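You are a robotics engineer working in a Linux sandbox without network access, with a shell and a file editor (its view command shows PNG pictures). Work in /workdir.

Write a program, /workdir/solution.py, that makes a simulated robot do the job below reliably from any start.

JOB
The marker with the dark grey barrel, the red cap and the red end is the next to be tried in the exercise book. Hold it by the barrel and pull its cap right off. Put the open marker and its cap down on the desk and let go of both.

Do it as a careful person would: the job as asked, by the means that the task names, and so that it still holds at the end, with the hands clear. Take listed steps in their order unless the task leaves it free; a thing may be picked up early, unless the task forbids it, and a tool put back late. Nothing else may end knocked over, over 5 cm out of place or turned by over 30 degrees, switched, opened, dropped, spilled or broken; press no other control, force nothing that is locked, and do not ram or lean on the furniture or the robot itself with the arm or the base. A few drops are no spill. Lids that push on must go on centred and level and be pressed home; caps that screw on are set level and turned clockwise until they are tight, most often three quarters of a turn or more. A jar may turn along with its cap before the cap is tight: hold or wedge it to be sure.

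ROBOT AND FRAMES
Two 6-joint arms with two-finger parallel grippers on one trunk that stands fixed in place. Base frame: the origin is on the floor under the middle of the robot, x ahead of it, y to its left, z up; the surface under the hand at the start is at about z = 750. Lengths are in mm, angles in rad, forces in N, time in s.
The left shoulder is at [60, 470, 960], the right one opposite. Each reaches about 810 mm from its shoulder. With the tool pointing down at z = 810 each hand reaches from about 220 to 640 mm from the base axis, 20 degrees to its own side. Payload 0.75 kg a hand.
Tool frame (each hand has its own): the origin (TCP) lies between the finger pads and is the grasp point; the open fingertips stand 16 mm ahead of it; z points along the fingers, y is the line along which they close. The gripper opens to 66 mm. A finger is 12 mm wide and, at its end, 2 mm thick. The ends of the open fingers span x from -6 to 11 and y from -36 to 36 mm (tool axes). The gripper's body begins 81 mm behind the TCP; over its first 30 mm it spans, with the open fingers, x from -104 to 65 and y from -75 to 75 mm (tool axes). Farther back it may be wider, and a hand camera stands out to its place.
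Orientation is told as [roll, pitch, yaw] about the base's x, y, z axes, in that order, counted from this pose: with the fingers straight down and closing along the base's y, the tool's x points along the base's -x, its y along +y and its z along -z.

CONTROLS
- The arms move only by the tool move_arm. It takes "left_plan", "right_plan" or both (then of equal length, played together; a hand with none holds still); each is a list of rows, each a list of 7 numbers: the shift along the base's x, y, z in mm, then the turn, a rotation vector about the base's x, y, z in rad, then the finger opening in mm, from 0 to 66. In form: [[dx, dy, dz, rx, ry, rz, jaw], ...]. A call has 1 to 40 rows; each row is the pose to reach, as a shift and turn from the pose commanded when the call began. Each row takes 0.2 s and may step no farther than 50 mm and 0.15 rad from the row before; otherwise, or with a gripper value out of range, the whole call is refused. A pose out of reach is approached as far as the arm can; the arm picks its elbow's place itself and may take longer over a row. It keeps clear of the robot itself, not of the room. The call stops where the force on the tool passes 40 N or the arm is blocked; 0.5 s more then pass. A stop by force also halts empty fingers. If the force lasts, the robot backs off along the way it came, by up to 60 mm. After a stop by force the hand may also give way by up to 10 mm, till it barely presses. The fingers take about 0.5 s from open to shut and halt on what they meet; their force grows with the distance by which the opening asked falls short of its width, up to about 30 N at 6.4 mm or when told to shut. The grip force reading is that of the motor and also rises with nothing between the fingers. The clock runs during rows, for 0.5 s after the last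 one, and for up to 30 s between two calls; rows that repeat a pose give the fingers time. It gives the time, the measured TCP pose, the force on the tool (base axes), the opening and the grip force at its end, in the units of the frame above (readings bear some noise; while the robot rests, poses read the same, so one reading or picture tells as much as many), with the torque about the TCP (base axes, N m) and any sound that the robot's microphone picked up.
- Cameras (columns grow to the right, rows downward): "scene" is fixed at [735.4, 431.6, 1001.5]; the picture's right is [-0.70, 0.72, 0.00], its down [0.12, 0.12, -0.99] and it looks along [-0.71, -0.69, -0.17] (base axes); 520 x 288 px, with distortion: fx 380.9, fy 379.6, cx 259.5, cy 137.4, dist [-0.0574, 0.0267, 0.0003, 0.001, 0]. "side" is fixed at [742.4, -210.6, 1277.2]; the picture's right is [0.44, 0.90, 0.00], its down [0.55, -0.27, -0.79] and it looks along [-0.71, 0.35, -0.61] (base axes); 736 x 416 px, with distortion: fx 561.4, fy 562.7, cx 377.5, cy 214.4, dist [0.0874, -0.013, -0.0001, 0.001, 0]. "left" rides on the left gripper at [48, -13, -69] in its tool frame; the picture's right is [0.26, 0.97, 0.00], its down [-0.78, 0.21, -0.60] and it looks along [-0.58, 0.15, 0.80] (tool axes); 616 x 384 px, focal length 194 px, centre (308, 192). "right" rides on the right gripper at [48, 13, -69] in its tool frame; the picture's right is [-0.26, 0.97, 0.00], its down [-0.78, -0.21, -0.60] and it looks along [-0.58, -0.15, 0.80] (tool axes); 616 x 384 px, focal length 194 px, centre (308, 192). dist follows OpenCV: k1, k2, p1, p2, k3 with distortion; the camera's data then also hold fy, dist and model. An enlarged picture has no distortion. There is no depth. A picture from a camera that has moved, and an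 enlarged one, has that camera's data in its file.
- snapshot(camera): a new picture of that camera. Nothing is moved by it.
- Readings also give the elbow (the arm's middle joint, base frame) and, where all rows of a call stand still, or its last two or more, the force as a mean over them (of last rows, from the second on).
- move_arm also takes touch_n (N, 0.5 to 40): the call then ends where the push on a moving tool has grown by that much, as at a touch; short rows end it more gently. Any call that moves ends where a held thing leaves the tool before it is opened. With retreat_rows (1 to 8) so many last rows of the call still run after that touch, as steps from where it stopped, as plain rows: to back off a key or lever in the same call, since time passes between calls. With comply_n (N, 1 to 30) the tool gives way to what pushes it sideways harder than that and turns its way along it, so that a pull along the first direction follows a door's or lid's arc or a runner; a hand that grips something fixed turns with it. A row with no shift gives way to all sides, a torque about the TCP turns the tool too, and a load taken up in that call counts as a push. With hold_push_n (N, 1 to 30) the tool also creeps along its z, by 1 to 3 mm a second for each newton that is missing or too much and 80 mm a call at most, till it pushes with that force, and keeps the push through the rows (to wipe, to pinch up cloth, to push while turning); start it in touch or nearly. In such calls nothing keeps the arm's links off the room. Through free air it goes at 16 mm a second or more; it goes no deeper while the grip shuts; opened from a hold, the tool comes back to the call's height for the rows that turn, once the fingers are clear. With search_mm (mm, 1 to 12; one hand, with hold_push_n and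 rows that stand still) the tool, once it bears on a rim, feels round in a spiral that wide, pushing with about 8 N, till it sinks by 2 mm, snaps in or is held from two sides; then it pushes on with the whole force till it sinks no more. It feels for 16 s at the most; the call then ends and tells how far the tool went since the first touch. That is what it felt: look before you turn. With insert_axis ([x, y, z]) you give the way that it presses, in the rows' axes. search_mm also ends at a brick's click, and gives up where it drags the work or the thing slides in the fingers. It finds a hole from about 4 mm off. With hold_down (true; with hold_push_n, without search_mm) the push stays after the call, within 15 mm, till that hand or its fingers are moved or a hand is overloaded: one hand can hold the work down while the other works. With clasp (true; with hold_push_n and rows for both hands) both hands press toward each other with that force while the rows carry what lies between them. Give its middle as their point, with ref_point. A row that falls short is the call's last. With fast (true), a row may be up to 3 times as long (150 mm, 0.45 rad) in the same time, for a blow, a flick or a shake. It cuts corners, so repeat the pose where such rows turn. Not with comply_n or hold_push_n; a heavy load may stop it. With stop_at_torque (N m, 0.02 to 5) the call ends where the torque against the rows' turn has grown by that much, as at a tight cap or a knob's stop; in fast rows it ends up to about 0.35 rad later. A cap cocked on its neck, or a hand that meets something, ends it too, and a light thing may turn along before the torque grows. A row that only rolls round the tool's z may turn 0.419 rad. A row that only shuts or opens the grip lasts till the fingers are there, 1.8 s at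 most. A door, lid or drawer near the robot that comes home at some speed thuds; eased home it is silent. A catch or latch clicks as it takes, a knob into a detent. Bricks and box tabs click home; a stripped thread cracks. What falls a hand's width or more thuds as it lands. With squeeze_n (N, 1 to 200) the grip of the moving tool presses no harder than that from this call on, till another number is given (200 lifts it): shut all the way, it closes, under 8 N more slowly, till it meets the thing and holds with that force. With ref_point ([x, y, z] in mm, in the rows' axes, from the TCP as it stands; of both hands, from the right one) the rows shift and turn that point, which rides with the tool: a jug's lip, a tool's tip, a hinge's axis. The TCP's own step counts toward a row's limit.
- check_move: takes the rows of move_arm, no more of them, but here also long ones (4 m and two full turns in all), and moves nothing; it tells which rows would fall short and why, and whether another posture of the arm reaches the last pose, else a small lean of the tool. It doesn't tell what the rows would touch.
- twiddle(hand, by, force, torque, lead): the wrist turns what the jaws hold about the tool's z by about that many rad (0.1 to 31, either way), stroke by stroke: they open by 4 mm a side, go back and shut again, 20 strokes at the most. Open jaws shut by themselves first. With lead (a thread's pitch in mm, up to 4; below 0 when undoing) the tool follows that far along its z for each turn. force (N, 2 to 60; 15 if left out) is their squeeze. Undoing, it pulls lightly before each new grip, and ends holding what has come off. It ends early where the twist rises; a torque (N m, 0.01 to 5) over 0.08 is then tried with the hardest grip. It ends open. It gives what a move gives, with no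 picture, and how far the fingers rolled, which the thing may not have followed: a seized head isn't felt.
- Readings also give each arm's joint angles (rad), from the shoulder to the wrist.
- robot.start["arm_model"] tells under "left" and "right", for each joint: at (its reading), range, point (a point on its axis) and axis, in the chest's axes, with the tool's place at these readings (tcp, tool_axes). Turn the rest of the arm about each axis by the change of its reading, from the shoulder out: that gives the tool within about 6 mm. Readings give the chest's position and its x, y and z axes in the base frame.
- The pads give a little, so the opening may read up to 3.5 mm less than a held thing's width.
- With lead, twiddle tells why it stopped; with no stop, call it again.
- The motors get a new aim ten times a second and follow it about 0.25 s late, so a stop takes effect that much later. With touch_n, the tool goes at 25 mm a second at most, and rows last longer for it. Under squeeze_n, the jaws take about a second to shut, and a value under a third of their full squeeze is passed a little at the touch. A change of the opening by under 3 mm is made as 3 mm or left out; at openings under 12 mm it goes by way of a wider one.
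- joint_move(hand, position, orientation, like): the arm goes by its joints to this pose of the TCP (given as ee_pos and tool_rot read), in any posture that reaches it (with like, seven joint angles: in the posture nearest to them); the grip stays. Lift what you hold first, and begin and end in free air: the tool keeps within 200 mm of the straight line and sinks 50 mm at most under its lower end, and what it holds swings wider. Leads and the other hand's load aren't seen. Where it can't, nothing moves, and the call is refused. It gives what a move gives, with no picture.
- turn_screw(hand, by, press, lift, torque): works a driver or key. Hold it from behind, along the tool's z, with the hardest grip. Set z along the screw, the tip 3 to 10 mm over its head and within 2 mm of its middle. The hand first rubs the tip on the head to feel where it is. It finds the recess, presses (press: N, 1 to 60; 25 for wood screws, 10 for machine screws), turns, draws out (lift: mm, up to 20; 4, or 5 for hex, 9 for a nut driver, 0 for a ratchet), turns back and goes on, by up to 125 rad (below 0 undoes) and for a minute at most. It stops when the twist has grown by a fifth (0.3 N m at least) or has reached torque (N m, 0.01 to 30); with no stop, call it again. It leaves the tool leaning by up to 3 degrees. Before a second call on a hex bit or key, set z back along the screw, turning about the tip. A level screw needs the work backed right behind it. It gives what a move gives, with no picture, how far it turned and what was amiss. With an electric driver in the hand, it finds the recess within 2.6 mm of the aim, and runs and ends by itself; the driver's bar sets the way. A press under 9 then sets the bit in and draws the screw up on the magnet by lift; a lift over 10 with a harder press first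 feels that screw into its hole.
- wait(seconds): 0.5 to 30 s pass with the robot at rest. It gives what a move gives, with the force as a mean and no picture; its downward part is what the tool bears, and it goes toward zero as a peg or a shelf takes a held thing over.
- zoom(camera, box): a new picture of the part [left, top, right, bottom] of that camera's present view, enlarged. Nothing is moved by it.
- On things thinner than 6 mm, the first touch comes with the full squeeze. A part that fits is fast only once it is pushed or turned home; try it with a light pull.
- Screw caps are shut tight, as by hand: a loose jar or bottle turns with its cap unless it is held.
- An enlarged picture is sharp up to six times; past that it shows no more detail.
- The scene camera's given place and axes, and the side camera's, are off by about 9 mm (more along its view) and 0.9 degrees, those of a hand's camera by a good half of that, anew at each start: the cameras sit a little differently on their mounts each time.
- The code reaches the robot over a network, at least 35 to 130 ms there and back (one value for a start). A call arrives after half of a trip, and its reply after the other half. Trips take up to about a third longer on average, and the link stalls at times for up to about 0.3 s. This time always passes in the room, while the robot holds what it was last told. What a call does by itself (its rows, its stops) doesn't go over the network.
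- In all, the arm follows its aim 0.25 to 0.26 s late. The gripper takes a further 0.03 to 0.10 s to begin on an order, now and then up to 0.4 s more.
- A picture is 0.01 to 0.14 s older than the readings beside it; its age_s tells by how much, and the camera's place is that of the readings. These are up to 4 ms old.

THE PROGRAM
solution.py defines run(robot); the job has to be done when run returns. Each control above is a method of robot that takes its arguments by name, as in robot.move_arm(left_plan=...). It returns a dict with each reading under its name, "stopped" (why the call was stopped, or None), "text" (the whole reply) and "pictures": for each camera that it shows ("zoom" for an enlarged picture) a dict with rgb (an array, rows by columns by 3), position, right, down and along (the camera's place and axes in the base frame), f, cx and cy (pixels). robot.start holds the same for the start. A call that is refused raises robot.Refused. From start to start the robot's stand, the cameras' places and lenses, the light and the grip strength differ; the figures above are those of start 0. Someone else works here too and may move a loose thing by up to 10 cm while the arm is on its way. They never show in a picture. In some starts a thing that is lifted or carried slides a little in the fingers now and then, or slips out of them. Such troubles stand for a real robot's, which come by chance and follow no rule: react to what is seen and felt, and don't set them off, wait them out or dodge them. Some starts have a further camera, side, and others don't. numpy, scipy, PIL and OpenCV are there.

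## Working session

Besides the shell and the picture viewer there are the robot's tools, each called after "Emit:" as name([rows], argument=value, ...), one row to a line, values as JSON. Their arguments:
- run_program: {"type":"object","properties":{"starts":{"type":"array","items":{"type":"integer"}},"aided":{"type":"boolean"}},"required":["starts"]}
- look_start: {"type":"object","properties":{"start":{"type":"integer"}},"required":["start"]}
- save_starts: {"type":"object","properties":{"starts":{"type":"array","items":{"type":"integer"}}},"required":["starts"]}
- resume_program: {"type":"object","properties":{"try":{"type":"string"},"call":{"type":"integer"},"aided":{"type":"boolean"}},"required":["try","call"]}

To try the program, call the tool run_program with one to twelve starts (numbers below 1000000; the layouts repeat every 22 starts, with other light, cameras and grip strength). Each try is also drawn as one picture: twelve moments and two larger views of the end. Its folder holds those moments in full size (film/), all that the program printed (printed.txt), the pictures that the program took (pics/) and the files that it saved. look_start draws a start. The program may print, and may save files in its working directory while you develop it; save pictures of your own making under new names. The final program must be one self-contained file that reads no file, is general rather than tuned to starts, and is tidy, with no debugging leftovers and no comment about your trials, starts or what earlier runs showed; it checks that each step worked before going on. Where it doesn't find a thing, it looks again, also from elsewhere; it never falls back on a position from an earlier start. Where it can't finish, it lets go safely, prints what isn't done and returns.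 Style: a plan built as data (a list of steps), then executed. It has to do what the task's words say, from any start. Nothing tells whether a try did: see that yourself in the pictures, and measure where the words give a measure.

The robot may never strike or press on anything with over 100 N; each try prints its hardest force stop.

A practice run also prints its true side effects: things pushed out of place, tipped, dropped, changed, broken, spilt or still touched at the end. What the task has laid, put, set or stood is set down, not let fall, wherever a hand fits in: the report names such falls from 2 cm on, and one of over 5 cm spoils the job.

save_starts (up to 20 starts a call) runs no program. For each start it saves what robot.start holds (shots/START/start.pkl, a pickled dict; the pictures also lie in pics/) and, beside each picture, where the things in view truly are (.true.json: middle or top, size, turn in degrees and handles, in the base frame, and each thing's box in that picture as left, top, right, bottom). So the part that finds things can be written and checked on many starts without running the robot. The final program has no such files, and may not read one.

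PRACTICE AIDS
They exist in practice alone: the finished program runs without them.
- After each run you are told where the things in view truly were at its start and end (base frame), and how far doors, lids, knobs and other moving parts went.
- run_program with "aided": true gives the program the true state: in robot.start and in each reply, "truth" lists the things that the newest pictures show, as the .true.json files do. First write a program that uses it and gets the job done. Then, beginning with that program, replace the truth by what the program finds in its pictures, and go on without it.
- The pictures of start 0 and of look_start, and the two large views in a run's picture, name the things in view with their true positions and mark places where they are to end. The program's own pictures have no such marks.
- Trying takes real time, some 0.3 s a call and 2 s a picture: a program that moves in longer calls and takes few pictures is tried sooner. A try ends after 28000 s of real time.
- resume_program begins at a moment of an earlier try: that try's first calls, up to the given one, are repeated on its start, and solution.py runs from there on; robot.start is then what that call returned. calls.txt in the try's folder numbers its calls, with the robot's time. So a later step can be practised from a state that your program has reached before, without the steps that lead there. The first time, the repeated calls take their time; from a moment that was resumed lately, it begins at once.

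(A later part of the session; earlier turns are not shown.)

```bash
cd /workdir && sed -n 420,720p dev/main.py; cat dev/wrap.py; cat dev/pl.py; cat dev/weak.py
```

```text
            self.touch_down({hand: (self.pinch(hand), self.axes(hand)) for hand in holding})
            self.set_jaws(holding, READY_JAW)
        self.rise(HANDS, HIGH + 15)


# ---------------------------------------------------------------- steps

class Job:
    def __init__(self, robot):
        self.rig = Rig(robot)
        self.views = []
        self.marker = None
        self.holder = self.puller = None
        self.grips = {}
        self.pulled = False


def look_round(job):
    """Yield the views of all cameras from where the hands are, then from one lookout after another."""
    rig = job.rig
    for lookout in (None, *LOOKOUTS):
        if lookout:
            x, y, height = lookout
            rig.jaw.update({hand: WIDE_JAW for hand in HANDS})
            rig.go({hand: (x * AHEAD - y * inward + (AXIS_Z + height) * UP, leaning(inward))
                    for hand, inward in INWARD.items()}, within=20)
        job.views = [rig.look(camera) for camera in rig.cameras]
        yield job.views


def find_marker(job):
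    """Take the place that most cameras agree on."""
    for views in look_round(job):
        found = [marker for marker in map(find_capped, views) if marker]
        if found:
            group = max(([m for m in found if norm(m.cap - first.cap) < 70 and m.axis @ first.axis > 0.8]
                         for first in found), key=len)
            cap = level(np.median([m.cap for m in group], axis=0)) + AXIS_Z * UP
            job.marker = Marker(cap, unit(np.median([m.axis for m in group], axis=0)))
            return
    raise Trouble("the capped marker is not in sight")


def easy_facing(hand, marker):
    """The way for a hand to face: along the marker if that lies across the robot's front, else straight inward."""
    agreement = marker.axis @ INWARD[hand]
    return np.sign(agreement) * marker.axis if abs(agreement) > 0.97 else INWARD[hand]


def hover(job):
    """Bring both hands over the marker and see that it still lies there."""
    rig = job.rig
    for _ in range(4):
        marker = job.marker
        job.holder, job.puller = ("right", "left") if marker.axis @ LEFT > 0 else ("left", "right")
        facing = easy_facing(job.holder, marker)
        over = marker.at(MIDDLE_AT) + HIGH * UP
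        over[0] = np.clip(over[0], 270, 480)
        rig.go({job.holder: (over - 30 * facing, leaning(facing)),
                job.puller: (over + 115 * facing, leaning(-facing))}, within=10)
        views = [rig.look(job.holder), rig.look(job.puller)]
        job.views += views
        seen = find_capped(views[0]) or find_capped(views[1])
        if seen is None:
            find_marker(job)
            continue
        job.marker = seen
        if norm(level(seen.cap - marker.cap)) < 35 and seen.axis @ INWARD[job.holder] > -0.2:
            return
    raise Trouble("the marker is not seen from close by")


def grasp(rig, hand, marker, along, turn, sightings, leeway):
    """Come down over a place on the marker, checking by sight on the way, and shut the fingers on it.

    The hand faces the way of the marker's axis, turned by turn. Returns how the marker lay.
    """
    def look_again(known):
        for seen in filter(None, sightings(rig.look(hand), known)):
            if norm(level(seen.at(along) - known.at(along))) < 45 and seen.axis @ known.axis > 0.9:
                return seen
        raise Trouble("the marker is no longer where it was")

    def goal(height):
        return marker.at(along) + height * UP, leaning(turned(marker.axis, turn))

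    marker = look_again(marker)
    rig.jaw[hand] = READY_JAW
    for _ in range(3):
        rig.go({hand: goal(LOW)})
        marker = look_again(marker)
        shift, twist = rig.way_to(hand, *goal(LOW))
        if norm(level(shift)) > 6 or abs(twist[2]) > 0.07:
            continue
        rig.touch_down({hand: goal(0)})
        miss = look_again(marker).at(along) - rig.pinch(hand)
        if abs(miss @ marker.axis) < leeway and abs(miss @ marker.side) < 9:
            rig.set_jaws([hand], SHUT_JAW)
            rig.check_holding([hand])
            return marker
        rig.rise([hand], LOW + 10)
    raise Trouble("the fingers did not get round the marker")


def by_cap(view, known):
    yield find_cap(view, AXIS_Z, known.axis)


def by_any_part(view, known):
    yield find_capped(view, known.cap[2])
    yield find_barrel(view, known.cap[2])
    yield from by_cap(view, known)


def suits_both_hands(job):
    """Whether both hands reach their grips, with some play, and can draw apart from there."""
    marker = job.marker
    routes = {}
    for hand, along, facing in ((job.holder, BARREL_GRIP_AT, marker.axis), (job.puller, 0.0, -marker.axis)):
        grip = marker.at(along)
        routes[hand] = [(grip - 8 * AHEAD, leaning(turned(facing, play))) for play in (-0.08, 0.08)]
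        routes[hand].append((grip - APART / 2 * facing + 35 * AHEAD, leaning(facing)))
    return abs(marker.axis @ LEFT) > 0.8 and job.rig.can_reach(routes)


def find_bare_place(job):
    """The middle of a bare strip of desk in front of the robot, near the marker."""
    places = [np.array([x, y, AXIS_Z]) for x, y in product(range(290, 400, 15), range(-120, 121, 30))]
    return max(places, key=lambda place: bare_share(job.views, Marker(place - MIDDLE_AT * LEFT, LEFT))
               - norm(place - job.marker.at(MIDDLE_AT)) / 2000)


def carry_marker(job, place):
    """Pick the capped marker up with one hand and lay it across the robot's front."""
    rig, marker = job.rig, job.marker
    middle = marker.at(MIDDLE_AT)
    choices = [(hand, flip + skew, skew) for hand, flip, skew in product(HANDS, (0, np.pi), (0, -0.3, 0.3, -0.6, 0.6))]
    choices.sort(key=lambda choice: (abs(choice[2]), -turned(marker.axis, choice[1]) @ INWARD[choice[0]]))
    parked = None
    for hand, turn, _ in choices:
        other = "left" if hand == "right" else "right"
        if other != parked:
            parked = other
            rig.go({h: (np.array([350.0, middle[1], AXIS_Z + HIGH + 30]) - (300 if h == other else 40) * INWARD[h],
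                        leaning(INWARD[h])) for h in HANDS}, within=20)
        axes = leaning(turned(marker.axis, turn))
        if rig.can_reach({hand: [(middle + HIGH * UP, axes), (middle - 8 * AHEAD, axes)]}):
            break
    else:
        raise Trouble("the marker lies out of reach")
    rig.go({hand: (middle + HIGH * UP, axes)}, within=10)
    grasp(rig, hand, marker, MIDDLE_AT, turn, by_any_part, leeway=15)
    height = rig.pinch(hand)[2] + LIFT
    rig.lift({hand: height})
    rig.carry({hand: (level(place) + height * UP, leaning(easy_facing(hand, marker)))})
    rig.let_go()


def arrange(job):
    """Leave the marker where it is if that is a fit place for the job; else lay it in one."""
    if suits_both_hands(job) and bare_share(job.views, job.marker) > 0.9:
        return
    carry_marker(job, find_bare_place(job))
    find_marker(job)
    hover(job)
    if not suits_both_hands(job):
        raise Trouble("the marker does not lie where both hands reach it")


def grip_barrel(job):
    job.marker = grasp(job.rig, job.holder, job.marker, BARREL_GRIP_AT, 0.0, by_any_part, leeway=12)


def grip_cap(job):
    grasp(job.rig, job.puller, job.marker, 0.0, np.pi, by_cap, leeway=8)
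    job.rig.check_holding(HANDS)
    job.grips = {hand: (job.rig.pinch(hand), job.rig.axes(hand)) for hand in HANDS}


def lift_marker(job):
    """Raise the marker just clear of the desk with both hands."""
    job.rig.lift({hand: point[2] + LIFT for hand, (point, _) in job.grips.items()})


def pull_cap(job):
    """Draw the hands apart along the marker.

    Till the cap gives, both hands also drift away from the robot, and the hand that reads less
    pull takes the longer step. Both keep the joints' friction from adding to the pull, so that
    the arms stay under their force limit.
    """
    rig = job.rig
    span = job.grips[job.puller][0] - job.grips[job.holder][0]
    outward = {job.puller: job.marker.axis, job.holder: -job.marker.axis}

    def gained():
        return (rig.pinch(job.puller) - rig.pinch(job.holder) - span) @ job.marker.axis

    job.pulled = True
    drawn = 0.0
    for _ in range(20):
        pulls = {hand: -rig.force(hand) @ outward[hand] for hand in HANDS}
        mean = np.mean(list(pulls.values()))
        step = 2.0 if mean < PULL_LIMIT else 0.0
        steps = {hand: step + np.clip(0.25 * (mean - pulls[hand]), -2.5, 2.5) for hand in HANDS}
        rig.shift({hand: steps[hand] * outward[hand] + 3 * job.marker.side for hand in HANDS})
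        drawn += step
        rig.check_holding(HANDS)
        if gained() > 35:
            break
    else:
        rig.shift({hand: (gained() / 2 - drawn) * outward[hand] for hand in HANDS}, stride=5)
        raise Trouble("the cap did not give")
    rig.shift({hand: (APART - gained()) / 2 * outward[hand] for hand in HANDS}, stride=5)
    rig.check_holding(HANDS)
    view = rig.look(job.puller)
    cap = find_cap(view, rig.pinch(job.puller)[2], job.marker.axis)
    if cap is None or view.mean(view.grey, cap.line(-36, -27)) > 0.5 > view.mean(view.grey, cap.line(-36, -27, 14)):
        raise Trouble("the cap is not seen clear of the marker")


def put_down(job):
    """Set both parts on the desk, either side of where they were taken, and open the fingers."""
    rig = job.rig
    outward = {job.puller: job.marker.axis, job.holder: -job.marker.axis}
    goals = {hand: (point + APART / 2 * outward[hand] + LIFT * UP, axes) for hand, (point, axes) in job.grips.items()}
    rig.carry(goals)
    rig.touch_down(goals)
    rig.set_jaws(HANDS, READY_JAW)


def withdraw(job):
    job.rig.rise(HANDS, HIGH + 15)


def parts_lie_apart(job):
    """Whether the open marker and its cap are both seen lying on the desk."""
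    marker_seen = cap_seen = False
    for views in look_round(job):
        if any(map(find_capped, views)):
            return False
        marker_seen = marker_seen or any(map(find_open_marker, views))
        cap_seen = cap_seen or any(map(find_loose_cap, views))
        if marker_seen and cap_seen:
            return True
    return False


def inspect(job):
    if not parts_lie_apart(job):
        raise Trouble("the open marker and its cap are not both seen on the desk")


PLAN = [
    ("find the marker", find_marker),
    ("bring the hands over it", hover),
    ("see that both hands can work on it", arrange),
    ("grip the barrel", grip_barrel),
    ("grip the cap", grip_cap),
    ("lift the marker", lift_marker),
    ("pull the cap off", pull_cap),
    ("put both parts down", put_down),
    ("raise the hands", withdraw),
    ("see that both parts lie on the desk", inspect),
]


def execute(job):
    """Run the plan; return the names of the steps that are not done."""
    for index, (name, step) in enumerate(PLAN):
        try:
            step(job)
        except (Trouble, job.rig.robot.Refused) as trouble:
            print(f"Could not {name}: {trouble}.")
            return [name for name, _ in PLAN[index:]]
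    return []


def recover(job):
    """Let go safely; return whether the job is done all the same."""
    for _ in range(2):
        try:
            job.rig.let_go()
            return job.pulled and parts_lie_apart(job)
        except (Trouble, job.rig.robot.Refused) as trouble:
            print(f"Could not let go and look: {trouble}.")
    return False


def run(robot):
    job = Job(robot)
    for _ in range(ATTEMPTS):
        undone = execute(job)
        if not undone or recover(job):
            print("Done: the open marker and its cap lie on the desk.")
            return
    print("Not done: " + "; ".join(undone) + ".")


_run = run
def run(robot):
    import pickle, traceback
    np.set_printoptions(precision=1, suppress=True, linewidth=200)
    log = []
    lines = []
    import builtins
    def out(*a):
        lines.append(" ".join(map(str, a)))
    globals()["print"] = out
    def tagged(name, fn):
        def g(job):
            out("##", name)
            if "_hook" in globals(): _hook(name, job)
            return fn(job)
        return g
    PLAN[:] = [(n, tagged(n, f)) for n, f in PLAN]
    class Spy:
        Refused = robot.Refused
        start = robot.start
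        def __getattr__(self, name):
            def f(**kw):
                r = getattr(robot, name)(**kw)
                log.append((name, kw, r))
                n = len(log)
                if name in ("move_arm", "joint_move", "wait"):
                    s = f"{n} t{r['time']}"
                    for h in HANDS:
                        if h + "_plan" in kw or name != "move_arm":
                            row = kw.get(h + "_plan", [[0] * 7])[-1]
                            s += f" |{h[0]} d{np.array(row[:3])} p{np.array(r[h+'_ee_pos'])} F{np.array(r[h+'_wrist_force']).round().astype(int)} w{r[h+'_width']}/{r[h+'_grip_force']:.0f}"
                    if r["stopped"]: s += " STOP " + r["stopped"]
                    if "sound" in r["text"] or "heard" in r["text"]: s += " SOUND " + str([l for l in r["text"].split("\n") if "sound" in l or "heard" in l])
                    out(s)
                elif name != "check_move":
                    out(n, name, kw, [(t["centre"], t.get("tilt")) for t in r.get("truth", []) if t["name"].startswith("red perm")])
                return r
            return f
    try:
        spy = Spy()
        if "_before" in globals(): _before(spy)
        _run(spy)
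    except Exception:
        out(traceback.format_exc())
        builtins.print(lines[-1][-80:])
    pickle.dump((robot.start, log), open("log.pkl", "wb"))
    open("log.txt", "w").write("\n".join(lines) + "\n")
    builtins.print("\n".join([l[:150] for l in lines if l.startswith(("!", "Done", "Not", "Could"))][-6:]))
import sys,pickle,glob,numpy as np,re
for d in sorted(sum([glob.glob(f'runs/{a}_start*') for a in sys.argv[1:]],[]),key=lambda s:int(s.split('start')[1])):
    s,L=pickle.load(open(d+'/log.pkl','rb'))
    mv=[(i+1,kw,r) for i,(n,kw,r) in enumerate(L) if n=='move_arm']
    k=[j for j,(i,kw,r) in enumerate(mv) if 'pop' in r['text']]
    if not k: continue
    k=k[0]
    txt=open(d+'/log.txt').read()
    i0=int(re.findall(r'## pull the cap off\n(\d+)',txt)[-1])
    j0=[j for j,(i,_,_) in enumerate(mv) if i==i0][0]
    sp=lambda r:np.linalg.norm(np.subtract(r['left_ee_pos'],r['right_ee_pos']))
    r=mv[k-1][2]
    print(d[5:],'steps',k-j0+1,'grip %.0f'%r['left_grip_force'],'slid %.1f'%(sp(r)-sp(mv[j0-1][2])),'after %.0f'%(sp(mv[k][2])-sp(mv[j0-1][2])),'F',np.round(r['left_wrist_force']),np.round(r['right_wrist_force']))

_move = Rig.move
def _before(spy):
    real = spy.move_arm
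    type(spy).move_arm = staticmethod(lambda **kw: real(squeeze_n=SQ, **kw))
SQ = 19
```

```bash
cd /workdir && cat dev/main.py dev/wrap.py > solution.py && cat dev/hz.py
```

```text
import sys,pickle,glob,numpy as np,re
for d in sorted(glob.glob(f'runs/{sys.argv[1]}_start*'),key=lambda s:int(s.split('start')[1])):
    s,L=pickle.load(open(d+'/log.pkl','rb'))
    mv=[(i+1,kw,r) for i,(n,kw,r) in enumerate(L) if n=='move_arm']
    F=max(np.linalg.norm(r[h+'_wrist_force']) for _,_,r in mv for h in('left','right'))
    snd=[(i,re.search('heard.*',r['text']).group(0)[7:]) for i,kw,r in mv if 'heard' in r['text']]
    txt=open(d+'/log.txt').read()
    print(d[5:],'F%.0f'%F,snd,'stops',txt.count('STOP'),'cams',len(s['pictures']),'trouble',txt.count('Could'),end=' ')
    for h in('left','right'):
        z=[r[h+'_ee_pos'][2] for _,_,r in mv if r[h+'_grip_force']>12]
        w=[r[h+'_width'] for _,_,r in mv if r[h+'_grip_force']>12]
        if z: print(h[0],'max+%.0f end%+.0f w%.1f-%.1f'%(max(z)-z[0],z[-1]-z[0],min(w),max(w)),end=' ')
    print()
```

Emit:
run_program(starts=[17,18,19,20,21,22,23,24,25,26,27,28])

```text
start 17: the program ran to its end; ended at 54 s after 76 calls; force stops 0; side effects: none; picture: runs/018_start17/film.png
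truly, at the start (base frame, mm): red permanent marker middle [338.0, 33.0, 758.0], turned -90.0 degrees; red permanent marker cap middle [345.0, 88.0, 759.0], turned -89.0 degrees; exercise book's left page middle [539.0, 99.0, 754.0], its own corners [[427.0, 154.0, 753.0], [444.0, 17.0, 752.0], [652.0, 44.0, 752.0], [635.0, 180.0, 756.0]], 100% lying open; exercise book cover middle [540.0, 97.0, 752.0], turned to 0.0 degrees (shut 180.0, open 0.0); scale tare key middle [473.0, 335.0, 766.0], slid to -0.0 (shut 0.0, open 2.0); exercise book's right page middle [557.0, -40.0, 754.0], its own corners [[444.0, 16.0, 752.0], [461.0, -121.0, 754.0], [670.0, -95.0, 753.0], [652.0, 42.0, 752.0]], 100% lying open; exercise book middle [557.0, -41.0, 752.0], turned -83.0 degrees; desk scale middle [556.0, 380.0, 759.0], turned -98.0 degrees; scale power key middle [488.0, 446.0, 766.0], slid to -0.0 (shut 0.0, open 2.0); game controller middle [662.0, -237.0, 768.0], turned -90.0 degrees; thumb stick middle [706.0, -224.0, 793.0], turned to 0.0 degrees (shut 0.0, open 20.0); charging pad middle [450.0, -485.0, 754.0], turned -90.0 degrees
truly, at the end (base frame, mm): red permanent marker middle [338.0, 1.0, 757.0], turned 82.0 degrees; red permanent marker cap middle [349.0, 122.0, 758.0], turned -86.0 degrees; exercise book's left page middle [539.0, 99.0, 754.0], its own corners [[427.0, 154.0, 753.0], [444.0, 17.0, 752.0], [652.0, 44.0, 752.0], [635.0, 180.0, 756.0]], 100% lying open; exercise book cover middle [540.0, 97.0, 752.0], turned to 0.0 degrees (shut 180.0, open 0.0); exercise book's right page middle [557.0, -40.0, 754.0], its own corners [[444.0, 16.0, 752.0], [461.0, -121.0, 754.0], [670.0, -95.0, 753.0], [652.0, 42.0, 752.0]], 100% lying open; exercise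 book middle [557.0, -41.0, 752.0], turned -83.0 degrees; scale tare key middle [473.0, 335.0, 766.0], slid to -0.0 (shut 0.0, open 2.0); desk scale middle [556.0, 380.0, 759.0], turned -98.0 degrees; scale power key middle [488.0, 446.0, 766.0], slid to -0.0 (shut 0.0, open 2.0); game controller middle [662.0, -237.0, 768.0], turned -90.0 degrees; blue big-tank marker cap middle [738.0, 20.0, 760.0], turned -76.0 degrees; thumb stick middle [706.0, -224.0, 793.0], turned to 0.0 degrees (shut 0.0, open 20.0); blue big-tank marker middle [748.0, -32.0, 759.0], turned -76.0 degrees; black gel pen cap middle [723.0, 293.0, 756.0], turned -61.0 degrees; navy felt pen cap middle [753.0, 47.0, 755.0], turned -166.0 degrees; pink felt pen cap middle [761.0, 83.0, 755.0], turned 2.0 degrees
truly, parts that move: exercise book cover turns from 180 (shut) to 0 (open) degrees: 0 at the start, 0 to 0 on the way, 0 at the end; scale tare key slides from 0 (shut) to 2 (open) mm: -0 at the start, -0 to -0 on the way, -0 at the end; scale power key slides from 0 (shut) to 2 (open) mm: -0 at the start, -0 to -0 on the way, -0 at the end; thumb stick turns from 0 (shut) to 20 (open) degrees: 0 at the start, 0 to 0 on the way, 0 at the end
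Done: the open marker and its cap lie on the desk.

start 18: the program ran to its end; ended at 52 s after 71 calls; force stops 0; side effects: none; picture: runs/018_start18/film.png
truly, at the start (base frame, mm): red permanent marker middle [338.0, 33.0, 758.0], turned -90.0 degrees; scale tare key middle [473.0, 335.0, 766.0], slid to -0.0 (shut 0.0, open 2.0); red permanent marker cap middle [345.0, 88.0, 759.0], turned -89.0 degrees; exercise book's left page middle [539.0, 99.0, 754.0], its own corners [[427.0, 154.0, 753.0], [444.0, 17.0, 752.0], [652.0, 44.0, 752.0], [635.0, 180.0, 756.0]], 100% lying open; exercise book cover middle [540.0, 97.0, 752.0], turned to 0.0 degrees (shut 180.0, open 0.0); desk scale middle [556.0, 380.0, 759.0], turned -98.0 degrees; scale power key middle [488.0, 446.0, 766.0], slid to -0.0 (shut 0.0, open 2.0); exercise book's right page middle [557.0, -40.0, 754.0], its own corners [[444.0, 15.0, 752.0], [461.0, -121.0, 754.0], [670.0, -95.0, 753.0], [652.0, 42.0, 752.0]], 100% lying open; exercise book middle [557.0, -41.0, 752.0], turned -83.0 degrees; black gel pen cap middle [723.0, 292.0, 756.0], turned -61.0 degrees; clear gel pen cap middle [733.0, 311.0, 756.0], turned 101.0 degrees; game controller middle [662.0, -237.0, 768.0], turned -90.0 degrees; clear gel pen middle [772.0, 345.0, 755.0], turned -157.0 degrees; black gel pen cap middle [783.0, 261.0, 756.0], turned 34.0 degrees; black gel pen cap middle [783.0, 273.0, 756.0], turned 34.0 degrees; pink felt pen cap middle [761.0, 82.0, 755.0], turned 2.0 degrees
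truly, at the end (base frame, mm): red permanent marker middle [329.0, 0.0, 757.0], turned 85.0 degrees; red permanent marker cap middle [339.0, 126.0, 758.0], turned -85.0 degrees; exercise book's left page middle [539.0, 99.0, 754.0], its own corners [[427.0, 154.0, 753.0], [444.0, 17.0, 752.0], [652.0, 44.0, 752.0], [635.0, 180.0, 756.0]], 100% lying open; exercise book cover middle [540.0, 97.0, 752.0], turned to 0.0 degrees (shut 180.0, open 0.0); exercise book's right page middle [557.0, -40.0, 754.0], its own corners [[444.0, 15.0, 752.0], [461.0, -121.0, 754.0], [670.0, -95.0, 753.0], [652.0, 42.0, 752.0]], 100% lying open; exercise book middle [557.0, -41.0, 752.0], turned -83.0 degrees; desk scale middle [556.0, 380.0, 759.0], turned -98.0 degrees; controller back button middle [678.0, -237.0, 786.0], slid to -0.0 (shut 0.0, open 2.0); controller pairing button middle [690.0, -222.0, 786.0], slid to -0.0 (shut 0.0, open 2.0); game controller middle [662.0, -237.0, 768.0], turned -90.0 degrees; blue big-tank marker cap middle [738.0, 20.0, 760.0], turned -76.0 degrees; thumb stick middle [706.0, -224.0, 793.0], turned to 0.0 degrees (shut 0.0, open 20.0); black gel pen cap middle [723.0, 292.0, 756.0], turned -61.0 degrees; navy felt pen cap middle [753.0, 47.0, 755.0], turned -166.0 degrees; blue big-tank marker middle [748.0, -32.0, 759.0], turned -76.0 degrees; pink felt pen cap middle [761.0, 82.0, 755.0], turned 2.0 degrees
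truly, parts that move: scale tare key slides from 0 (shut) to 2 (open) mm: -0 at the start, -0 to -0 on the way, -0 at the end; exercise book cover turns from 180 (shut) to 0 (open) degrees: 0 at the start, 0 to 0 on the way, 0 at the end; scale power key slides from 0 (shut) to 2 (open) mm: -0 at the start, -0 to -0 on the way, -0 at the end; controller back button slides from 0 (shut) to 2 (open) mm: -0 at the start, -0 to -0 on the way, -0 at the end; controller pairing button slides from 0 (shut) to 2 (open) mm: -0 at the start, -0 to -0 on the way, -0 at the end; thumb stick turns from 0 (shut) to 20 (open) degrees: 0 at the start, 0 to 0 on the way, 0 at the end
Done: the open marker and its cap lie on the desk.

start 19: the program ran to its end; ended at 95 s after 124 calls; force stops 1, the hardest at 50 N; side effects: none; picture: runs/018_start19/film.png
truly, at the start (base frame, mm): red permanent marker middle [338.0, 33.0, 758.0], turned -90.0 degrees; red permanent marker cap middle [345.0, 88.0, 759.0], turned -89.0 degrees; scale tare key middle [473.0, 335.0, 766.0], slid to -0.0 (shut 0.0, open 2.0); exercise book's left page middle [539.0, 99.0, 754.0], its own corners [[427.0, 154.0, 753.0], [444.0, 17.0, 752.0], [652.0, 44.0, 752.0], [635.0, 180.0, 756.0]], 100% lying open; exercise book cover middle [540.0, 97.0, 752.0], turned to 0.0 degrees (shut 180.0, open 0.0); exercise book's right page middle [557.0, -40.0, 754.0], its own corners [[444.0, 16.0, 752.0], [461.0, -121.0, 754.0], [670.0, -95.0, 753.0], [652.0, 42.0, 752.0]], 100% lying open; exercise book middle [557.0, -41.0, 752.0], turned -83.0 degrees; desk scale middle [556.0, 380.0, 759.0], turned -98.0 degrees; scale power key middle [488.0, 446.0, 766.0], slid to -0.0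 (shut 0.0, open 2.0); black gel pen cap middle [723.0, 293.0, 756.0], turned -61.0 degrees; game controller middle [662.0, -237.0, 768.0], turned -90.0 degrees; clear gel pen cap middle [733.0, 311.0, 756.0], turned 101.0 degrees
truly, at the end (base frame, mm): red permanent marker middle [345.0, 4.0, 757.0], turned 83.0 degrees; red permanent marker cap middle [356.0, 125.0, 758.0], turned -85.0 degrees; exercise book's left page middle [539.0, 99.0, 754.0], its own corners [[427.0, 154.0, 753.0], [444.0, 17.0, 752.0], [652.0, 44.0, 752.0], [635.0, 180.0, 756.0]], 100% lying open; exercise book cover middle [540.0, 97.0, 752.0], turned to 0.0 degrees (shut 180.0, open 0.0); exercise book's right page middle [557.0, -40.0, 754.0], its own corners [[444.0, 16.0, 752.0], [461.0, -121.0, 754.0], [670.0, -95.0, 753.0], [652.0, 42.0, 752.0]], 100% lying open; exercise book middle [557.0, -41.0, 752.0], turned -83.0 degrees; desk scale middle [556.0, 380.0, 759.0], turned -98.0 degrees; scale power key middle [488.0, 446.0, 766.0], slid to -0.0 (shut 0.0, open 2.0); blue big-tank marker cap middle [738.0, 20.0, 760.0], turned -76.0 degrees; black gel pen cap middle [723.0, 293.0, 756.0], turned -61.0 degrees; game controller middle [662.0, -237.0, 768.0], turned -90.0 degrees; navy felt pen cap middle [753.0, 47.0, 755.0], turned -166.0 degrees; pink felt pen cap middle [761.0, 83.0, 755.0], turned 2.0 degrees; thumb stick middle [706.0, -224.0, 793.0], turned to 0.0 degrees (shut 0.0, open 20.0); clear gel pen cap middle [733.0, 311.0, 756.0], turned 101.0 degrees; blue big-tank marker middle [748.0, -32.0, 759.0], turned -76.0 degrees
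truly, parts that move: scale tare key slides from 0 (shut) to 2 (open) mm: -0 at the start, -0 to -0 on the way, -0 at the end; exercise book cover turns from 180 (shut) to 0 (open) degrees: 0 at the start, 0 to 0 on the way, 0 at the end; scale power key slides from 0 (shut) to 2 (open) mm: -0 at the start, -0 to -0 on the way, -0 at the end; controller pairing button slides from 0 (shut) to 2 (open) mm: -0 at the start, -0 to -0 on the way, -0 at the end; thumb stick turns from 0 (shut) to 20 (open) degrees: 0 at the start, 0 to 0 on the way, 0 at the end
Could not grip the cap: stopped in row 1 (left hand): the force on the tool passed its limit at 50 N (the readings are from after the stop); the comma
Done: the open marker and its cap lie on the desk.

start 20: the program ran to its end; ended at 63 s after 88 calls; force stops 0; side effects: none; picture: runs/018_start20/film.png
truly, at the start (base frame, mm): red permanent marker middle [338.0, 33.0, 758.0], turned -90.0 degrees; red permanent marker cap middle [345.0, 88.0, 759.0], turned -89.0 degrees; scale tare key middle [473.0, 335.0, 766.0], slid to -0.0 (shut 0.0, open 2.0); exercise book's left page middle [539.0, 99.0, 754.0], its own corners [[427.0, 154.0, 753.0], [444.0, 17.0, 752.0], [652.0, 44.0, 752.0], [635.0, 180.0, 756.0]], 100% lying open; exercise book cover middle [540.0, 97.0, 752.0], turned to 0.0 degrees (shut 180.0, open 0.0); exercise book's right page middle [557.0, -40.0, 754.0], its own corners [[444.0, 16.0, 752.0], [461.0, -121.0, 754.0], [670.0, -95.0, 753.0], [652.0, 42.0, 752.0]], 100% lying open; exercise book middle [557.0, -41.0, 752.0], turned -83.0 degrees; desk scale middle [556.0, 380.0, 759.0], turned -98.0 degrees; scale power key middle [488.0, 446.0, 766.0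], slid to -0.0 (shut 0.0, open 2.0); controller back button middle [678.0, -237.0, 786.0], slid to -0.0 (shut 0.0, open 2.0); controller pairing button middle [690.0, -221.0, 786.0], slid to -0.0 (shut 0.0, open 2.0); game controller middle [662.0, -237.0, 768.0], turned -90.0 degrees
truly, at the end (base frame, mm): red permanent marker middle [332.0, 2.0, 757.0], turned 82.0 degrees; red permanent marker cap middle [352.0, 122.0, 758.0], turned -86.0 degrees; exercise book's left page middle [539.0, 99.0, 754.0], its own corners [[427.0, 154.0, 753.0], [444.0, 17.0, 752.0], [652.0, 44.0, 752.0], [635.0, 180.0, 756.0]], 100% lying open; exercise book cover middle [540.0, 97.0, 752.0], turned to 0.0 degrees (shut 180.0, open 0.0); exercise book's right page middle [557.0, -40.0, 754.0], its own corners [[444.0, 16.0, 752.0], [461.0, -121.0, 754.0], [670.0, -95.0, 753.0], [652.0, 42.0, 752.0]], 100% lying open; exercise book middle [557.0, -41.0, 752.0], turned -83.0 degrees; scale tare key middle [473.0, 335.0, 766.0], slid to -0.0 (shut 0.0, open 2.0); desk scale middle [556.0, 380.0, 759.0], turned -98.0 degrees; scale power key middle [488.0, 446.0, 766.0], slid to -0.0 (shut 0.0, open 2.0); controller back button middle [678.0, -237.0, 786.0], slid to -0.0 (shut 0.0, open 2.0); controller pairing button middle [690.0, -221.0, 786.0], slid to -0.0 (shut 0.0, open 2.0); blue big-tank marker cap middle [738.0, 20.0, 760.0], turned -76.0 degrees; game controller middle [662.0, -237.0, 768.0], turned -90.0 degrees; thumb stick middle [706.0, -224.0, 793.0], turned to 0.0 degrees (shut 0.0, open 20.0); blue big-tank marker middle [748.0, -32.0, 759.0], turned -76.0 degrees
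truly, parts that move: scale tare key slides from 0 (shut) to 2 (open) mm: -0 at the start, -0 to -0 on the way, -0 at the end; exercise book cover turns from 180 (shut) to 0 (open) degrees: 0 at the start, 0 to 0 on the way, 0 at the end; scale power key slides from 0 (shut) to 2 (open) mm: -0 at the start, -0 to -0 on the way, -0 at the end; controller back button slides from 0 (shut) to 2 (open) mm: -0 at the start, -0 to -0 on the way, -0 at the end; controller pairing button slides from 0 (shut) to 2 (open) mm: -0 at the start, -0 to -0 on the way, -0 at the end; thumb stick turns from 0 (shut) to 20 (open) degrees: 0 at the start, 0 to 0 on the way, 0 at the end
Done: the open marker and its cap lie on the desk.

start 21: the program ran to its end; ended at 58 s after 77 calls; force stops 0; side effects: none; picture: runs/018_start21/film.png
truly, at the start (base frame, mm): red permanent marker middle [338.0, 33.0, 758.0], turned -90.0 degrees; red permanent marker cap middle [345.0, 88.0, 759.0], turned -89.0 degrees; exercise book's left page middle [539.0, 99.0, 754.0], its own corners [[427.0, 154.0, 753.0], [444.0, 17.0, 752.0], [652.0, 44.0, 752.0], [635.0, 180.0, 756.0]], 100% lying open; exercise book's right page middle [557.0, -40.0, 754.0], its own corners [[444.0, 15.0, 752.0], [461.0, -121.0, 754.0], [670.0, -95.0, 753.0], [652.0, 42.0, 752.0]], 100% lying open; exercise book cover middle [540.0, 97.0, 752.0], turned to 0.0 degrees (shut 180.0, open 0.0); exercise book middle [557.0, -41.0, 752.0], turned -83.0 degrees; scale tare key middle [473.0, 335.0, 766.0], slid to -0.0 (shut 0.0, open 2.0); desk scale middle [556.0, 380.0, 759.0], turned -98.0 degrees; game controller middle [662.0, -237.0, 768.0], turned -90.0 degrees; scale power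 key middle [488.0, 446.0, 766.0], slid to -0.0 (shut 0.0, open 2.0); thumb stick middle [706.0, -224.0, 793.0], turned to 0.0 degrees (shut 0.0, open 20.0); blue big-tank marker middle [748.0, -32.0, 759.0], turned -76.0 degrees; black gel pen cap middle [723.0, 292.0, 756.0], turned -61.0 degrees; blue big-tank marker cap middle [738.0, 20.0, 760.0], turned -76.0 degrees; charging pad middle [450.0, -485.0, 754.0], turned -90.0 degrees; clear gel pen cap middle [733.0, 311.0, 756.0], turned 101.0 degrees
truly, at the end (base frame, mm): red permanent marker middle [337.0, 1.0, 757.0], turned 82.0 degrees; red permanent marker cap middle [350.0, 122.0, 758.0], turned -86.0 degrees; exercise book's left page middle [539.0, 99.0, 754.0], its own corners [[427.0, 154.0, 753.0], [444.0, 17.0, 752.0], [652.0, 44.0, 752.0], [635.0, 180.0, 756.0]], 100% lying open; exercise book cover middle [540.0, 97.0, 752.0], turned to 0.0 degrees (shut 180.0, open 0.0); exercise book's right page middle [557.0, -40.0, 754.0], its own corners [[444.0, 15.0, 752.0], [461.0, -121.0, 754.0], [670.0, -95.0, 753.0], [652.0, 42.0, 752.0]], 100% lying open; exercise book middle [557.0, -41.0, 752.0], turned -83.0 degrees; scale tare key middle [473.0, 335.0, 766.0], slid to -0.0 (shut 0.0, open 2.0); desk scale middle [556.0, 380.0, 759.0], turned -98.0 degrees; scale power key middle [488.0, 446.0, 766.0], slid to -0.0 (shut 0.0, open 2.0); game controller middle [662.0, -237.0, 768.0], turned -90.0 degrees; pink felt pen cap middle [761.0, 82.0, 755.0], turned 2.0 degrees; thumb stick middle [706.0, -224.0, 793.0], turned to 0.0 degrees (shut 0.0, open 20.0); blue big-tank marker middle [748.0, -32.0, 759.0], turned -76.0 degrees; sky blue art marker cap middle [779.0, 80.0, 758.0], turned -105.0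 degrees; blue refillable marker cap middle [766.0, 1.0, 770.0], turned -130.0 degrees
truly, parts that move: exercise book cover turns from 180 (shut) to 0 (open) degrees: 0 at the start, 0 to 0 on the way, 0 at the end; scale tare key slides from 0 (shut) to 2 (open) mm: -0 at the start, -0 to -0 on the way, -0 at the end; scale power key slides from 0 (shut) to 2 (open) mm: -0 at the start, -0 to -0 on the way, -0 at the end; thumb stick turns from 0 (shut) to 20 (open) degrees: 0 at the start, 0 to 0 on the way, 0 at the end
Done: the open marker and its cap lie on the desk.

start 22: the program ran to its end; ended at 52 s after 73 calls; force stops 0; side effects: none; picture: runs/018_start22/film.png
truly, at the start (base frame, mm): red permanent marker middle [388.0, 33.0, 758.0], turned -90.0 degrees; red permanent marker cap middle [395.0, 88.0, 759.0], turned -89.0 degrees; exercise book's left page middle [589.0, 99.0, 754.0], its own corners [[477.0, 154.0, 753.0], [494.0, 17.0, 752.0], [702.0, 44.0, 752.0], [685.0, 180.0, 756.0]], 100% lying open; scale tare key middle [523.0, 335.0, 766.0], slid to -0.0 (shut 0.0, open 2.0); exercise book cover middle [590.0, 97.0, 752.0], turned to 0.0 degrees (shut 180.0, open 0.0); exercise book's right page middle [607.0, -40.0, 754.0], its own corners [[494.0, 15.0, 752.0], [511.0, -121.0, 754.0], [720.0, -95.0, 753.0], [702.0, 42.0, 752.0]], 100% lying open; exercise book middle [607.0, -41.0, 752.0], turned -83.0 degrees
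truly, at the end (base frame, mm): red permanent marker middle [390.0, 0.0, 757.0], turned 82.0 degrees; red permanent marker cap middle [401.0, 122.0, 758.0], turned -85.0 degrees; exercise book's left page middle [589.0, 99.0, 754.0], its own corners [[477.0, 154.0, 753.0], [494.0, 17.0, 752.0], [702.0, 44.0, 752.0], [685.0, 180.0, 756.0]], 100% lying open; exercise book cover middle [590.0, 97.0, 752.0], turned to 0.0 degrees (shut 180.0, open 0.0); exercise book's right page middle [607.0, -40.0, 754.0], its own corners [[494.0, 15.0, 752.0], [511.0, -121.0, 754.0], [720.0, -95.0, 753.0], [702.0, 42.0, 752.0]], 100% lying open; exercise book middle [607.0, -41.0, 752.0], turned -83.0 degrees; desk scale middle [606.0, 380.0, 759.0], turned -98.0 degrees; scale power key middle [538.0, 446.0, 766.0], slid to -0.0 (shut 0.0, open 2.0); controller back button middle [728.0, -237.0, 786.0], slid to -0.0 (shut 0.0, open 2.0); controller pairing button middle [740.0, -222.0, 786.0], slid to -0.0 (shut 0.0, open 2.0); game controller middle [712.0, -237.0, 768.0], turned -90.0 degrees; thumb stick middle [756.0, -224.0, 793.0], turned to 0.0 degrees (shut 0.0, open 20.0)
truly, parts that move: scale tare key slides from 0 (shut) to 2 (open) mm: -0 at the start, -0 to -0 on the way, -0 at the end; exercise book cover turns from 180 (shut) to 0 (open) degrees: 0 at the start, 0 to 0 on the way, 0 at the end; controller back button slides from 0 (shut) to 2 (open) mm: -0 at the start, -0 to -0 on the way, -0 at the end; controller pairing button slides from 0 (shut) to 2 (open) mm: -0 at the start, -0 to -0 on the way, -0 at the end; thumb stick turns from 0 (shut) to 20 (open) degrees: 0 at the start, 0 to 0 on the way, 0 at the end; scale power key slides from 0 (shut) to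 2 (open) mm: -0 at the start, -0 to -0 on the way, -0 at the end
Done: the open marker and its cap lie on the desk.

start 23: the program ran to its end; ended at 61 s after 77 calls; force stops 0; side effects: none; picture: runs/018_start23/film.png
truly, at the start (base frame, mm): red permanent marker middle [338.0, -17.0, 758.0], turned -90.0 degrees; red permanent marker cap middle [345.0, 38.0, 759.0], turned -89.0 degrees; exercise book's right page middle [557.0, -90.0, 754.0], its own corners [[444.0, -34.0, 752.0], [461.0, -171.0, 754.0], [670.0, -145.0, 753.0], [652.0, -8.0, 752.0]], 100% lying open; exercise book middle [557.0, -91.0, 752.0], turned -83.0 degrees; exercise book's left page middle [539.0, 49.0, 754.0], its own corners [[427.0, 104.0, 753.0], [444.0, -33.0, 752.0], [652.0, -6.0, 752.0], [635.0, 130.0, 756.0]], 100% lying open; exercise book cover middle [540.0, 47.0, 752.0], turned to 0.0 degrees (shut 180.0, open 0.0); scale tare key middle [473.0, 285.0, 766.0], slid to -0.0 (shut 0.0, open 2.0); game controller middle [662.0, -287.0, 768.0], turned -90.0 degrees; thumb stick middle [706.0, -274.0, 793.0], turned to 0.0 degrees (shut 0.0, open 20.0); desk scale middle [556.0, 330.0, 759.0], turned -98.0 degrees; scale power key middle [488.0, 396.0, 766.0], slid to -0.0 (shut 0.0, open 2.0); charging pad middle [450.0, -535.0, 754.0], turned -90.0 degrees; blue big-tank marker middle [748.0, -82.0, 759.0], turned -76.0 degrees; blue big-tank marker cap middle [738.0, -30.0, 760.0], turned -76.0 degrees; blue refillable marker cap middle [766.0, -49.0, 770.0], turned -130.0 degrees; blue refillable marker middle [780.0, -99.0, 765.0], turned -130.0 degrees
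truly, at the end (base frame, mm): red permanent marker middle [332.0, -50.0, 758.0], turned -7.0 degrees; red permanent marker cap middle [333.0, 76.0, 758.0], turned 172.0 degrees; exercise book's left page middle [539.0, 49.0, 754.0], its own corners [[427.0, 104.0, 753.0], [444.0, -33.0, 752.0], [652.0, -6.0, 752.0], [635.0, 130.0, 756.0]], 100% lying open; exercise book cover middle [540.0, 47.0, 752.0], turned to 0.0 degrees (shut 180.0, open 0.0); exercise book's right page middle [557.0, -90.0, 754.0], its own corners [[444.0, -34.0, 752.0], [461.0, -171.0, 754.0], [670.0, -145.0, 753.0], [652.0, -8.0, 752.0]], 100% lying open; exercise book middle [557.0, -91.0, 752.0], turned -83.0 degrees; scale tare key middle [473.0, 285.0, 766.0], slid to -0.0 (shut 0.0, open 2.0); desk scale middle [556.0, 330.0, 759.0], turned -98.0 degrees; scale power key middle [488.0, 396.0, 766.0], slid to -0.0 (shut 0.0, open 2.0); game controller middle [662.0, -287.0, 768.0], turned -90.0 degrees
truly, parts that move: exercise book cover turns from 180 (shut) to 0 (open) degrees: 0 at the start, 0 to 0 on the way, 0 at the end; scale tare key slides from 0 (shut) to 2 (open) mm: -0 at the start, -0 to -0 on the way, -0 at the end; thumb stick turns from 0 (shut) to 20 (open) degrees: 0 at the start, 0 to 0 on the way, 0 at the end; scale power key slides from 0 (shut) to 2 (open) mm: -0 at the start, -0 to -0 on the way, -0 at the end
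Done: the open marker and its cap lie on the desk.

start 24: the program ran to its end; ended at 58 s after 82 calls; force stops 0; side effects: none; picture: runs/018_start24/film.png
truly, at the start (base frame, mm): red permanent marker middle [338.0, 33.0, 758.0], turned -90.0 degrees; red permanent marker cap middle [345.0, 88.0, 759.0], turned -89.0 degrees; exercise book's right page middle [557.0, -40.0, 754.0], its own corners [[444.0, 15.0, 752.0], [461.0, -121.0, 754.0], [670.0, -95.0, 753.0], [652.0, 42.0, 752.0]], 100% lying open; exercise book middle [557.0, -41.0, 752.0], turned -83.0 degrees; scale tare key middle [473.0, 335.0, 766.0], slid to -0.0 (shut 0.0, open 2.0); exercise book's left page middle [539.0, 99.0, 754.0], its own corners [[427.0, 154.0, 753.0], [444.0, 17.0, 752.0], [652.0, 44.0, 752.0], [635.0, 180.0, 756.0]], 100% lying open; exercise book cover middle [540.0, 97.0, 752.0], turned to 0.0 degrees (shut 180.0, open 0.0); game controller middle [662.0, -237.0, 768.0], turned -90.0 degrees; thumb stick middle [706.0, -224.0, 793.0], turned to 0.0 degrees (shut 0.0, open 20.0); desk scale middle [556.0, 380.0, 759.0], turned -98.0 degrees; charging pad middle [450.0, -485.0, 754.0], turned -90.0 degrees; scale power key middle [488.0, 446.0, 766.0], slid to -0.0 (shut 0.0, open 2.0); charging pad lead middle [550.0, -529.0, 752.0]; blue big-tank marker middle [748.0, -32.0, 759.0], turned -76.0 degrees
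truly, at the end (base frame, mm): red permanent marker middle [337.0, 4.0, 757.0], turned 83.0 degrees; red permanent marker cap middle [351.0, 125.0, 758.0], turned -86.0 degrees; exercise book's left page middle [539.0, 99.0, 754.0], its own corners [[427.0, 154.0, 753.0], [444.0, 17.0, 752.0], [652.0, 44.0, 752.0], [635.0, 180.0, 756.0]], 100% lying open; exercise book cover middle [540.0, 97.0, 752.0], turned to 0.0 degrees (shut 180.0, open 0.0); exercise book's right page middle [557.0, -40.0, 754.0], its own corners [[444.0, 15.0, 752.0], [461.0, -121.0, 754.0], [670.0, -95.0, 753.0], [652.0, 42.0, 752.0]], 100% lying open; exercise book middle [557.0, -41.0, 752.0], turned -83.0 degrees; scale tare key middle [473.0, 335.0, 766.0], slid to -0.0 (shut 0.0, open 2.0); desk scale middle [556.0, 380.0, 759.0], turned -98.0 degrees; scale power key middle [488.0, 446.0, 766.0], slid to -0.0 (shut 0.0, open 2.0); blue big-tank marker cap middle [738.0, 20.0, 760.0], turned -76.0 degrees; black gel pen cap middle [723.0, 292.0, 756.0], turned -61.0 degrees; navy felt pen cap middle [753.0, 47.0, 755.0], turned -166.0 degrees; game controller middle [662.0, -237.0, 768.0], turned -90.0 degrees; pink felt pen cap middle [761.0, 82.0, 755.0], turned 2.0 degrees; clear gel pen cap middle [733.0, 311.0, 756.0], turned 101.0 degrees; blue big-tank marker middle [748.0, -32.0, 759.0], turned -76.0 degrees
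truly, parts that move: scale tare key slides from 0 (shut) to 2 (open) mm: -0 at the start, -0 to -0 on the way, -0 at the end; exercise book cover turns from 180 (shut) to 0 (open) degrees: 0 at the start, 0 to 0 on the way, 0 at the end; thumb stick turns from 0 (shut) to 20 (open) degrees: 0 at the start, 0 to 0 on the way, 0 at the end; scale power key slides from 0 (shut) to 2 (open) mm: -0 at the start, -0 to -0 on the way, -0 at the end
Done: the open marker and its cap lie on the desk.

start 25: the program ran to its end; ended at 61 s after 79 calls; force stops 0; side effects: none; picture: runs/018_start25/film.png
truly, at the start (base frame, mm): red permanent marker middle [388.0, 33.0, 758.0], turned -90.0 degrees; red permanent marker cap middle [395.0, 88.0, 759.0], turned -89.0 degrees; scale tare key middle [523.0, 335.0, 766.0], slid to -0.0 (shut 0.0, open 2.0); exercise book's right page middle [607.0, -40.0, 754.0], its own corners [[494.0, 16.0, 752.0], [511.0, -121.0, 754.0], [720.0, -95.0, 753.0], [702.0, 42.0, 752.0]], 100% lying open; exercise book middle [607.0, -41.0, 752.0], turned -83.0 degrees; exercise book's left page middle [589.0, 99.0, 754.0], its own corners [[477.0, 154.0, 753.0], [494.0, 17.0, 752.0], [702.0, 44.0, 752.0], [685.0, 180.0, 756.0]], 100% lying open; exercise book cover middle [590.0, 97.0, 752.0], turned to 0.0 degrees (shut 180.0, open 0.0); scale power key middle [538.0, 446.0, 766.0], slid to -0.0 (shut 0.0, open 2.0); desk scale middle [606.0, 380.0, 759.0], turned -98.0 degrees; controller back button middle [728.0, -237.0, 786.0], slid to -0.0 (shut 0.0, open 2.0); controller pairing button middle [740.0, -221.0, 786.0], slid to -0.0 (shut 0.0, open 2.0); game controller middle [712.0, -237.0, 768.0],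 turned -90.0 degrees; thumb stick middle [756.0, -224.0, 793.0], turned to 0.0 degrees (shut 0.0, open 20.0); charging pad middle [500.0, -485.0, 754.0], turned -90.0 degrees
truly, at the end (base frame, mm): red permanent marker middle [381.0, 1.0, 757.0], turned 83.0 degrees; red permanent marker cap middle [394.0, 125.0, 758.0], turned -85.0 degrees; exercise book's left page middle [589.0, 99.0, 754.0], its own corners [[477.0, 154.0, 753.0], [494.0, 17.0, 752.0], [702.0, 44.0, 752.0], [685.0, 180.0, 756.0]], 100% lying open; exercise book cover middle [590.0, 97.0, 752.0], turned to 0.0 degrees (shut 180.0, open 0.0); exercise book's right page middle [607.0, -40.0, 754.0], its own corners [[494.0, 16.0, 752.0], [511.0, -121.0, 754.0], [720.0, -95.0, 753.0], [702.0, 42.0, 752.0]], 100% lying open; exercise book middle [607.0, -41.0, 752.0], turned -83.0 degrees; scale tare key middle [523.0, 335.0, 766.0], slid to -0.0 (shut 0.0, open 2.0); desk scale middle [606.0, 380.0, 759.0], turned -98.0 degrees; scale power key middle [538.0, 446.0, 766.0], slid to -0.0 (shut 0.0, open 2.0); controller back button middle [728.0, -237.0, 786.0], slid to -0.0 (shut 0.0, open 2.0); controller pairing button middle [740.0, -221.0, 786.0], slid to -0.0 (shut 0.0, open 2.0); game controller middle [712.0, -237.0, 768.0], turned -90.0 degrees; thumb stick middle [756.0, -224.0, 793.0], turned to 0.0 degrees (shut 0.0, open 20.0)
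truly, parts that move: scale tare key slides from 0 (shut) to 2 (open) mm: -0 at the start, -0 to -0 on the way, -0 at the end; exercise book cover turns from 180 (shut) to 0 (open) degrees: 0 at the start, 0 to 0 on the way, 0 at the end; scale power key slides from 0 (shut) to 2 (open) mm: -0 at the start, -0 to -0 on the way, -0 at the end; controller back button slides from 0 (shut) to 2 (open) mm: -0 at the start, -0 to -0 on the way, -0 at the end; controller pairing button slides from 0 (shut) to 2 (open) mm: -0 at the start, -0 to -0 on the way, -0 at the end; thumb stick turns from 0 (shut) to 20 (open) degrees: 0 at the start, 0 to 0 on the way, 0 at the end; controller trigger slides from 0 (shut) to 4 (open) mm: -0 at the start, -0 to -0 on the way, -0 at the end
Done: the open marker and its cap lie on the desk.

start 26: the program ran to its end; ended at 59 s after 73 calls; force stops 0; side effects: none; picture: runs/018_start26/film.png
truly, at the start (base frame, mm): red permanent marker middle [338.0, -17.0, 758.0], turned -90.0 degrees; red permanent marker cap middle [345.0, 38.0, 759.0], turned -89.0 degrees; exercise book's right page middle [557.0, -90.0, 754.0], its own corners [[444.0, -35.0, 752.0], [461.0, -171.0, 754.0], [670.0, -145.0, 753.0], [652.0, -8.0, 752.0]], 100% lying open; exercise book's left page middle [539.0, 49.0, 754.0], its own corners [[427.0, 104.0, 753.0], [444.0, -33.0, 752.0], [652.0, -6.0, 752.0], [635.0, 130.0, 756.0]], 100% lying open; exercise book middle [557.0, -91.0, 752.0], turned -83.0 degrees; exercise book cover middle [540.0, 47.0, 752.0], turned to 0.0 degrees (shut 180.0, open 0.0); scale tare key middle [473.0, 285.0, 766.0], slid to -0.0 (shut 0.0, open 2.0); game controller middle [662.0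, -287.0, 768.0], turned -90.0 degrees; thumb stick middle [706.0, -274.0, 793.0], turned to 0.0 degrees (shut 0.0, open 20.0); charging pad middle [450.0, -535.0, 754.0], turned -90.0 degrees; desk scale middle [556.0, 330.0, 759.0], turned -98.0 degrees; scale power key middle [488.0, 396.0, 766.0], slid to -0.0 (shut 0.0, open 2.0)
truly, at the end (base frame, mm): red permanent marker middle [332.0, -51.0, 758.0], turned -8.0 degrees; red permanent marker cap middle [349.0, 73.0, 758.0], turned -86.0 degrees; exercise book's left page middle [539.0, 49.0, 754.0], its own corners [[427.0, 104.0, 753.0], [444.0, -33.0, 752.0], [652.0, -6.0, 752.0], [635.0, 130.0, 756.0]], 100% lying open; exercise book cover middle [540.0, 47.0, 752.0], turned to 0.0 degrees (shut 180.0, open 0.0); exercise book's right page middle [557.0, -90.0, 754.0], its own corners [[444.0, -35.0, 752.0], [461.0, -171.0, 754.0], [670.0, -145.0, 753.0], [652.0, -8.0, 752.0]], 100% lying open; exercise book middle [557.0, -91.0, 752.0], turned -83.0 degrees; scale tare key middle [473.0, 285.0, 766.0], slid to -0.0 (shut 0.0, open 2.0); desk scale middle [556.0, 330.0, 759.0], turned -98.0 degrees; scale power key middle [488.0, 396.0, 766.0], slid to -0.0 (shut 0.0, open 2.0); blue big-tank marker cap middle [738.0, -30.0, 760.0], turned -76.0 degrees; game controller middle [662.0, -287.0, 768.0], turned -90.0 degrees; black gel pen cap middle [723.0, 242.0, 756.0], turned -61.0 degrees; navy felt pen cap middle [753.0, -3.0, 755.0], turned -166.0 degrees; pink felt pen cap middle [761.0, 32.0, 755.0], turned 2.0 degrees; thumb stick middle [706.0, -274.0, 793.0], turned to 0.0 degrees (shut 0.0, open 20.0); blue big-tank marker middle [748.0, -82.0, 759.0], turned -76.0 degrees
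truly, parts that move: exercise book cover turns from 180 (shut) to 0 (open) degrees: 0 at the start, 0 to 0 on the way, 0 at the end; scale tare key slides from 0 (shut) to 2 (open) mm: -0 at the start, -0 to -0 on the way, -0 at the end; thumb stick turns from 0 (shut) to 20 (open) degrees: 0 at the start, 0 to 0 on the way, 0 at the end; scale power key slides from 0 (shut) to 2 (open) mm: -0 at the start, -0 to -0 on the way, -0 at the end
Done: the open marker and its cap lie on the desk.

start 27: the program ran to its end; ended at 53 s after 75 calls; force stops 0; side effects: none; picture: runs/018_start27/film.png
truly, at the start (base frame, mm): red permanent marker middle [338.0, 33.0, 758.0], turned -90.0 degrees; scale tare key middle [473.0, 335.0, 766.0], slid to -0.0 (shut 0.0, open 2.0); desk scale middle [556.0, 380.0, 759.0], turned -98.0 degrees; exercise book's left page middle [539.0, 99.0, 754.0], its own corners [[427.0, 154.0, 753.0], [444.0, 17.0, 752.0], [652.0, 44.0, 752.0], [635.0, 180.0, 756.0]], 100% lying open; scale power key middle [488.0, 446.0, 766.0], slid to -0.0 (shut 0.0, open 2.0); red permanent marker cap middle [345.0, 88.0, 759.0], turned -89.0 degrees; exercise book cover middle [540.0, 97.0, 752.0], turned to 0.0 degrees (shut 180.0, open 0.0); exercise book's right page middle [557.0, -40.0, 754.0], its own corners [[444.0, 16.0, 752.0], [461.0, -121.0, 754.0], [670.0, -95.0, 753.0], [652.0, 42.0, 752.0]], 100% lying open; exercise book middle [557.0, -41.0, 752.0], turned -83.0 degrees; black gel pen cap middle [723.0, 293.0, 756.0], turned -61.0 degrees; clear gel pen cap middle [733.0, 311.0, 756.0], turned 101.0 degrees; clear gel pen middle [772.0, 345.0, 755.0], turned -157.0 degrees; clear gel pen middle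 [773.0, 363.0, 755.0], turned -161.0 degrees; black gel pen cap middle [783.0, 261.0, 756.0], turned 34.0 degrees; worn flip chart marker middle [804.0, 278.0, 771.0], turned -82.0 degrees; black gel pen cap middle [788.0, 247.0, 756.0], turned 77.0 degrees
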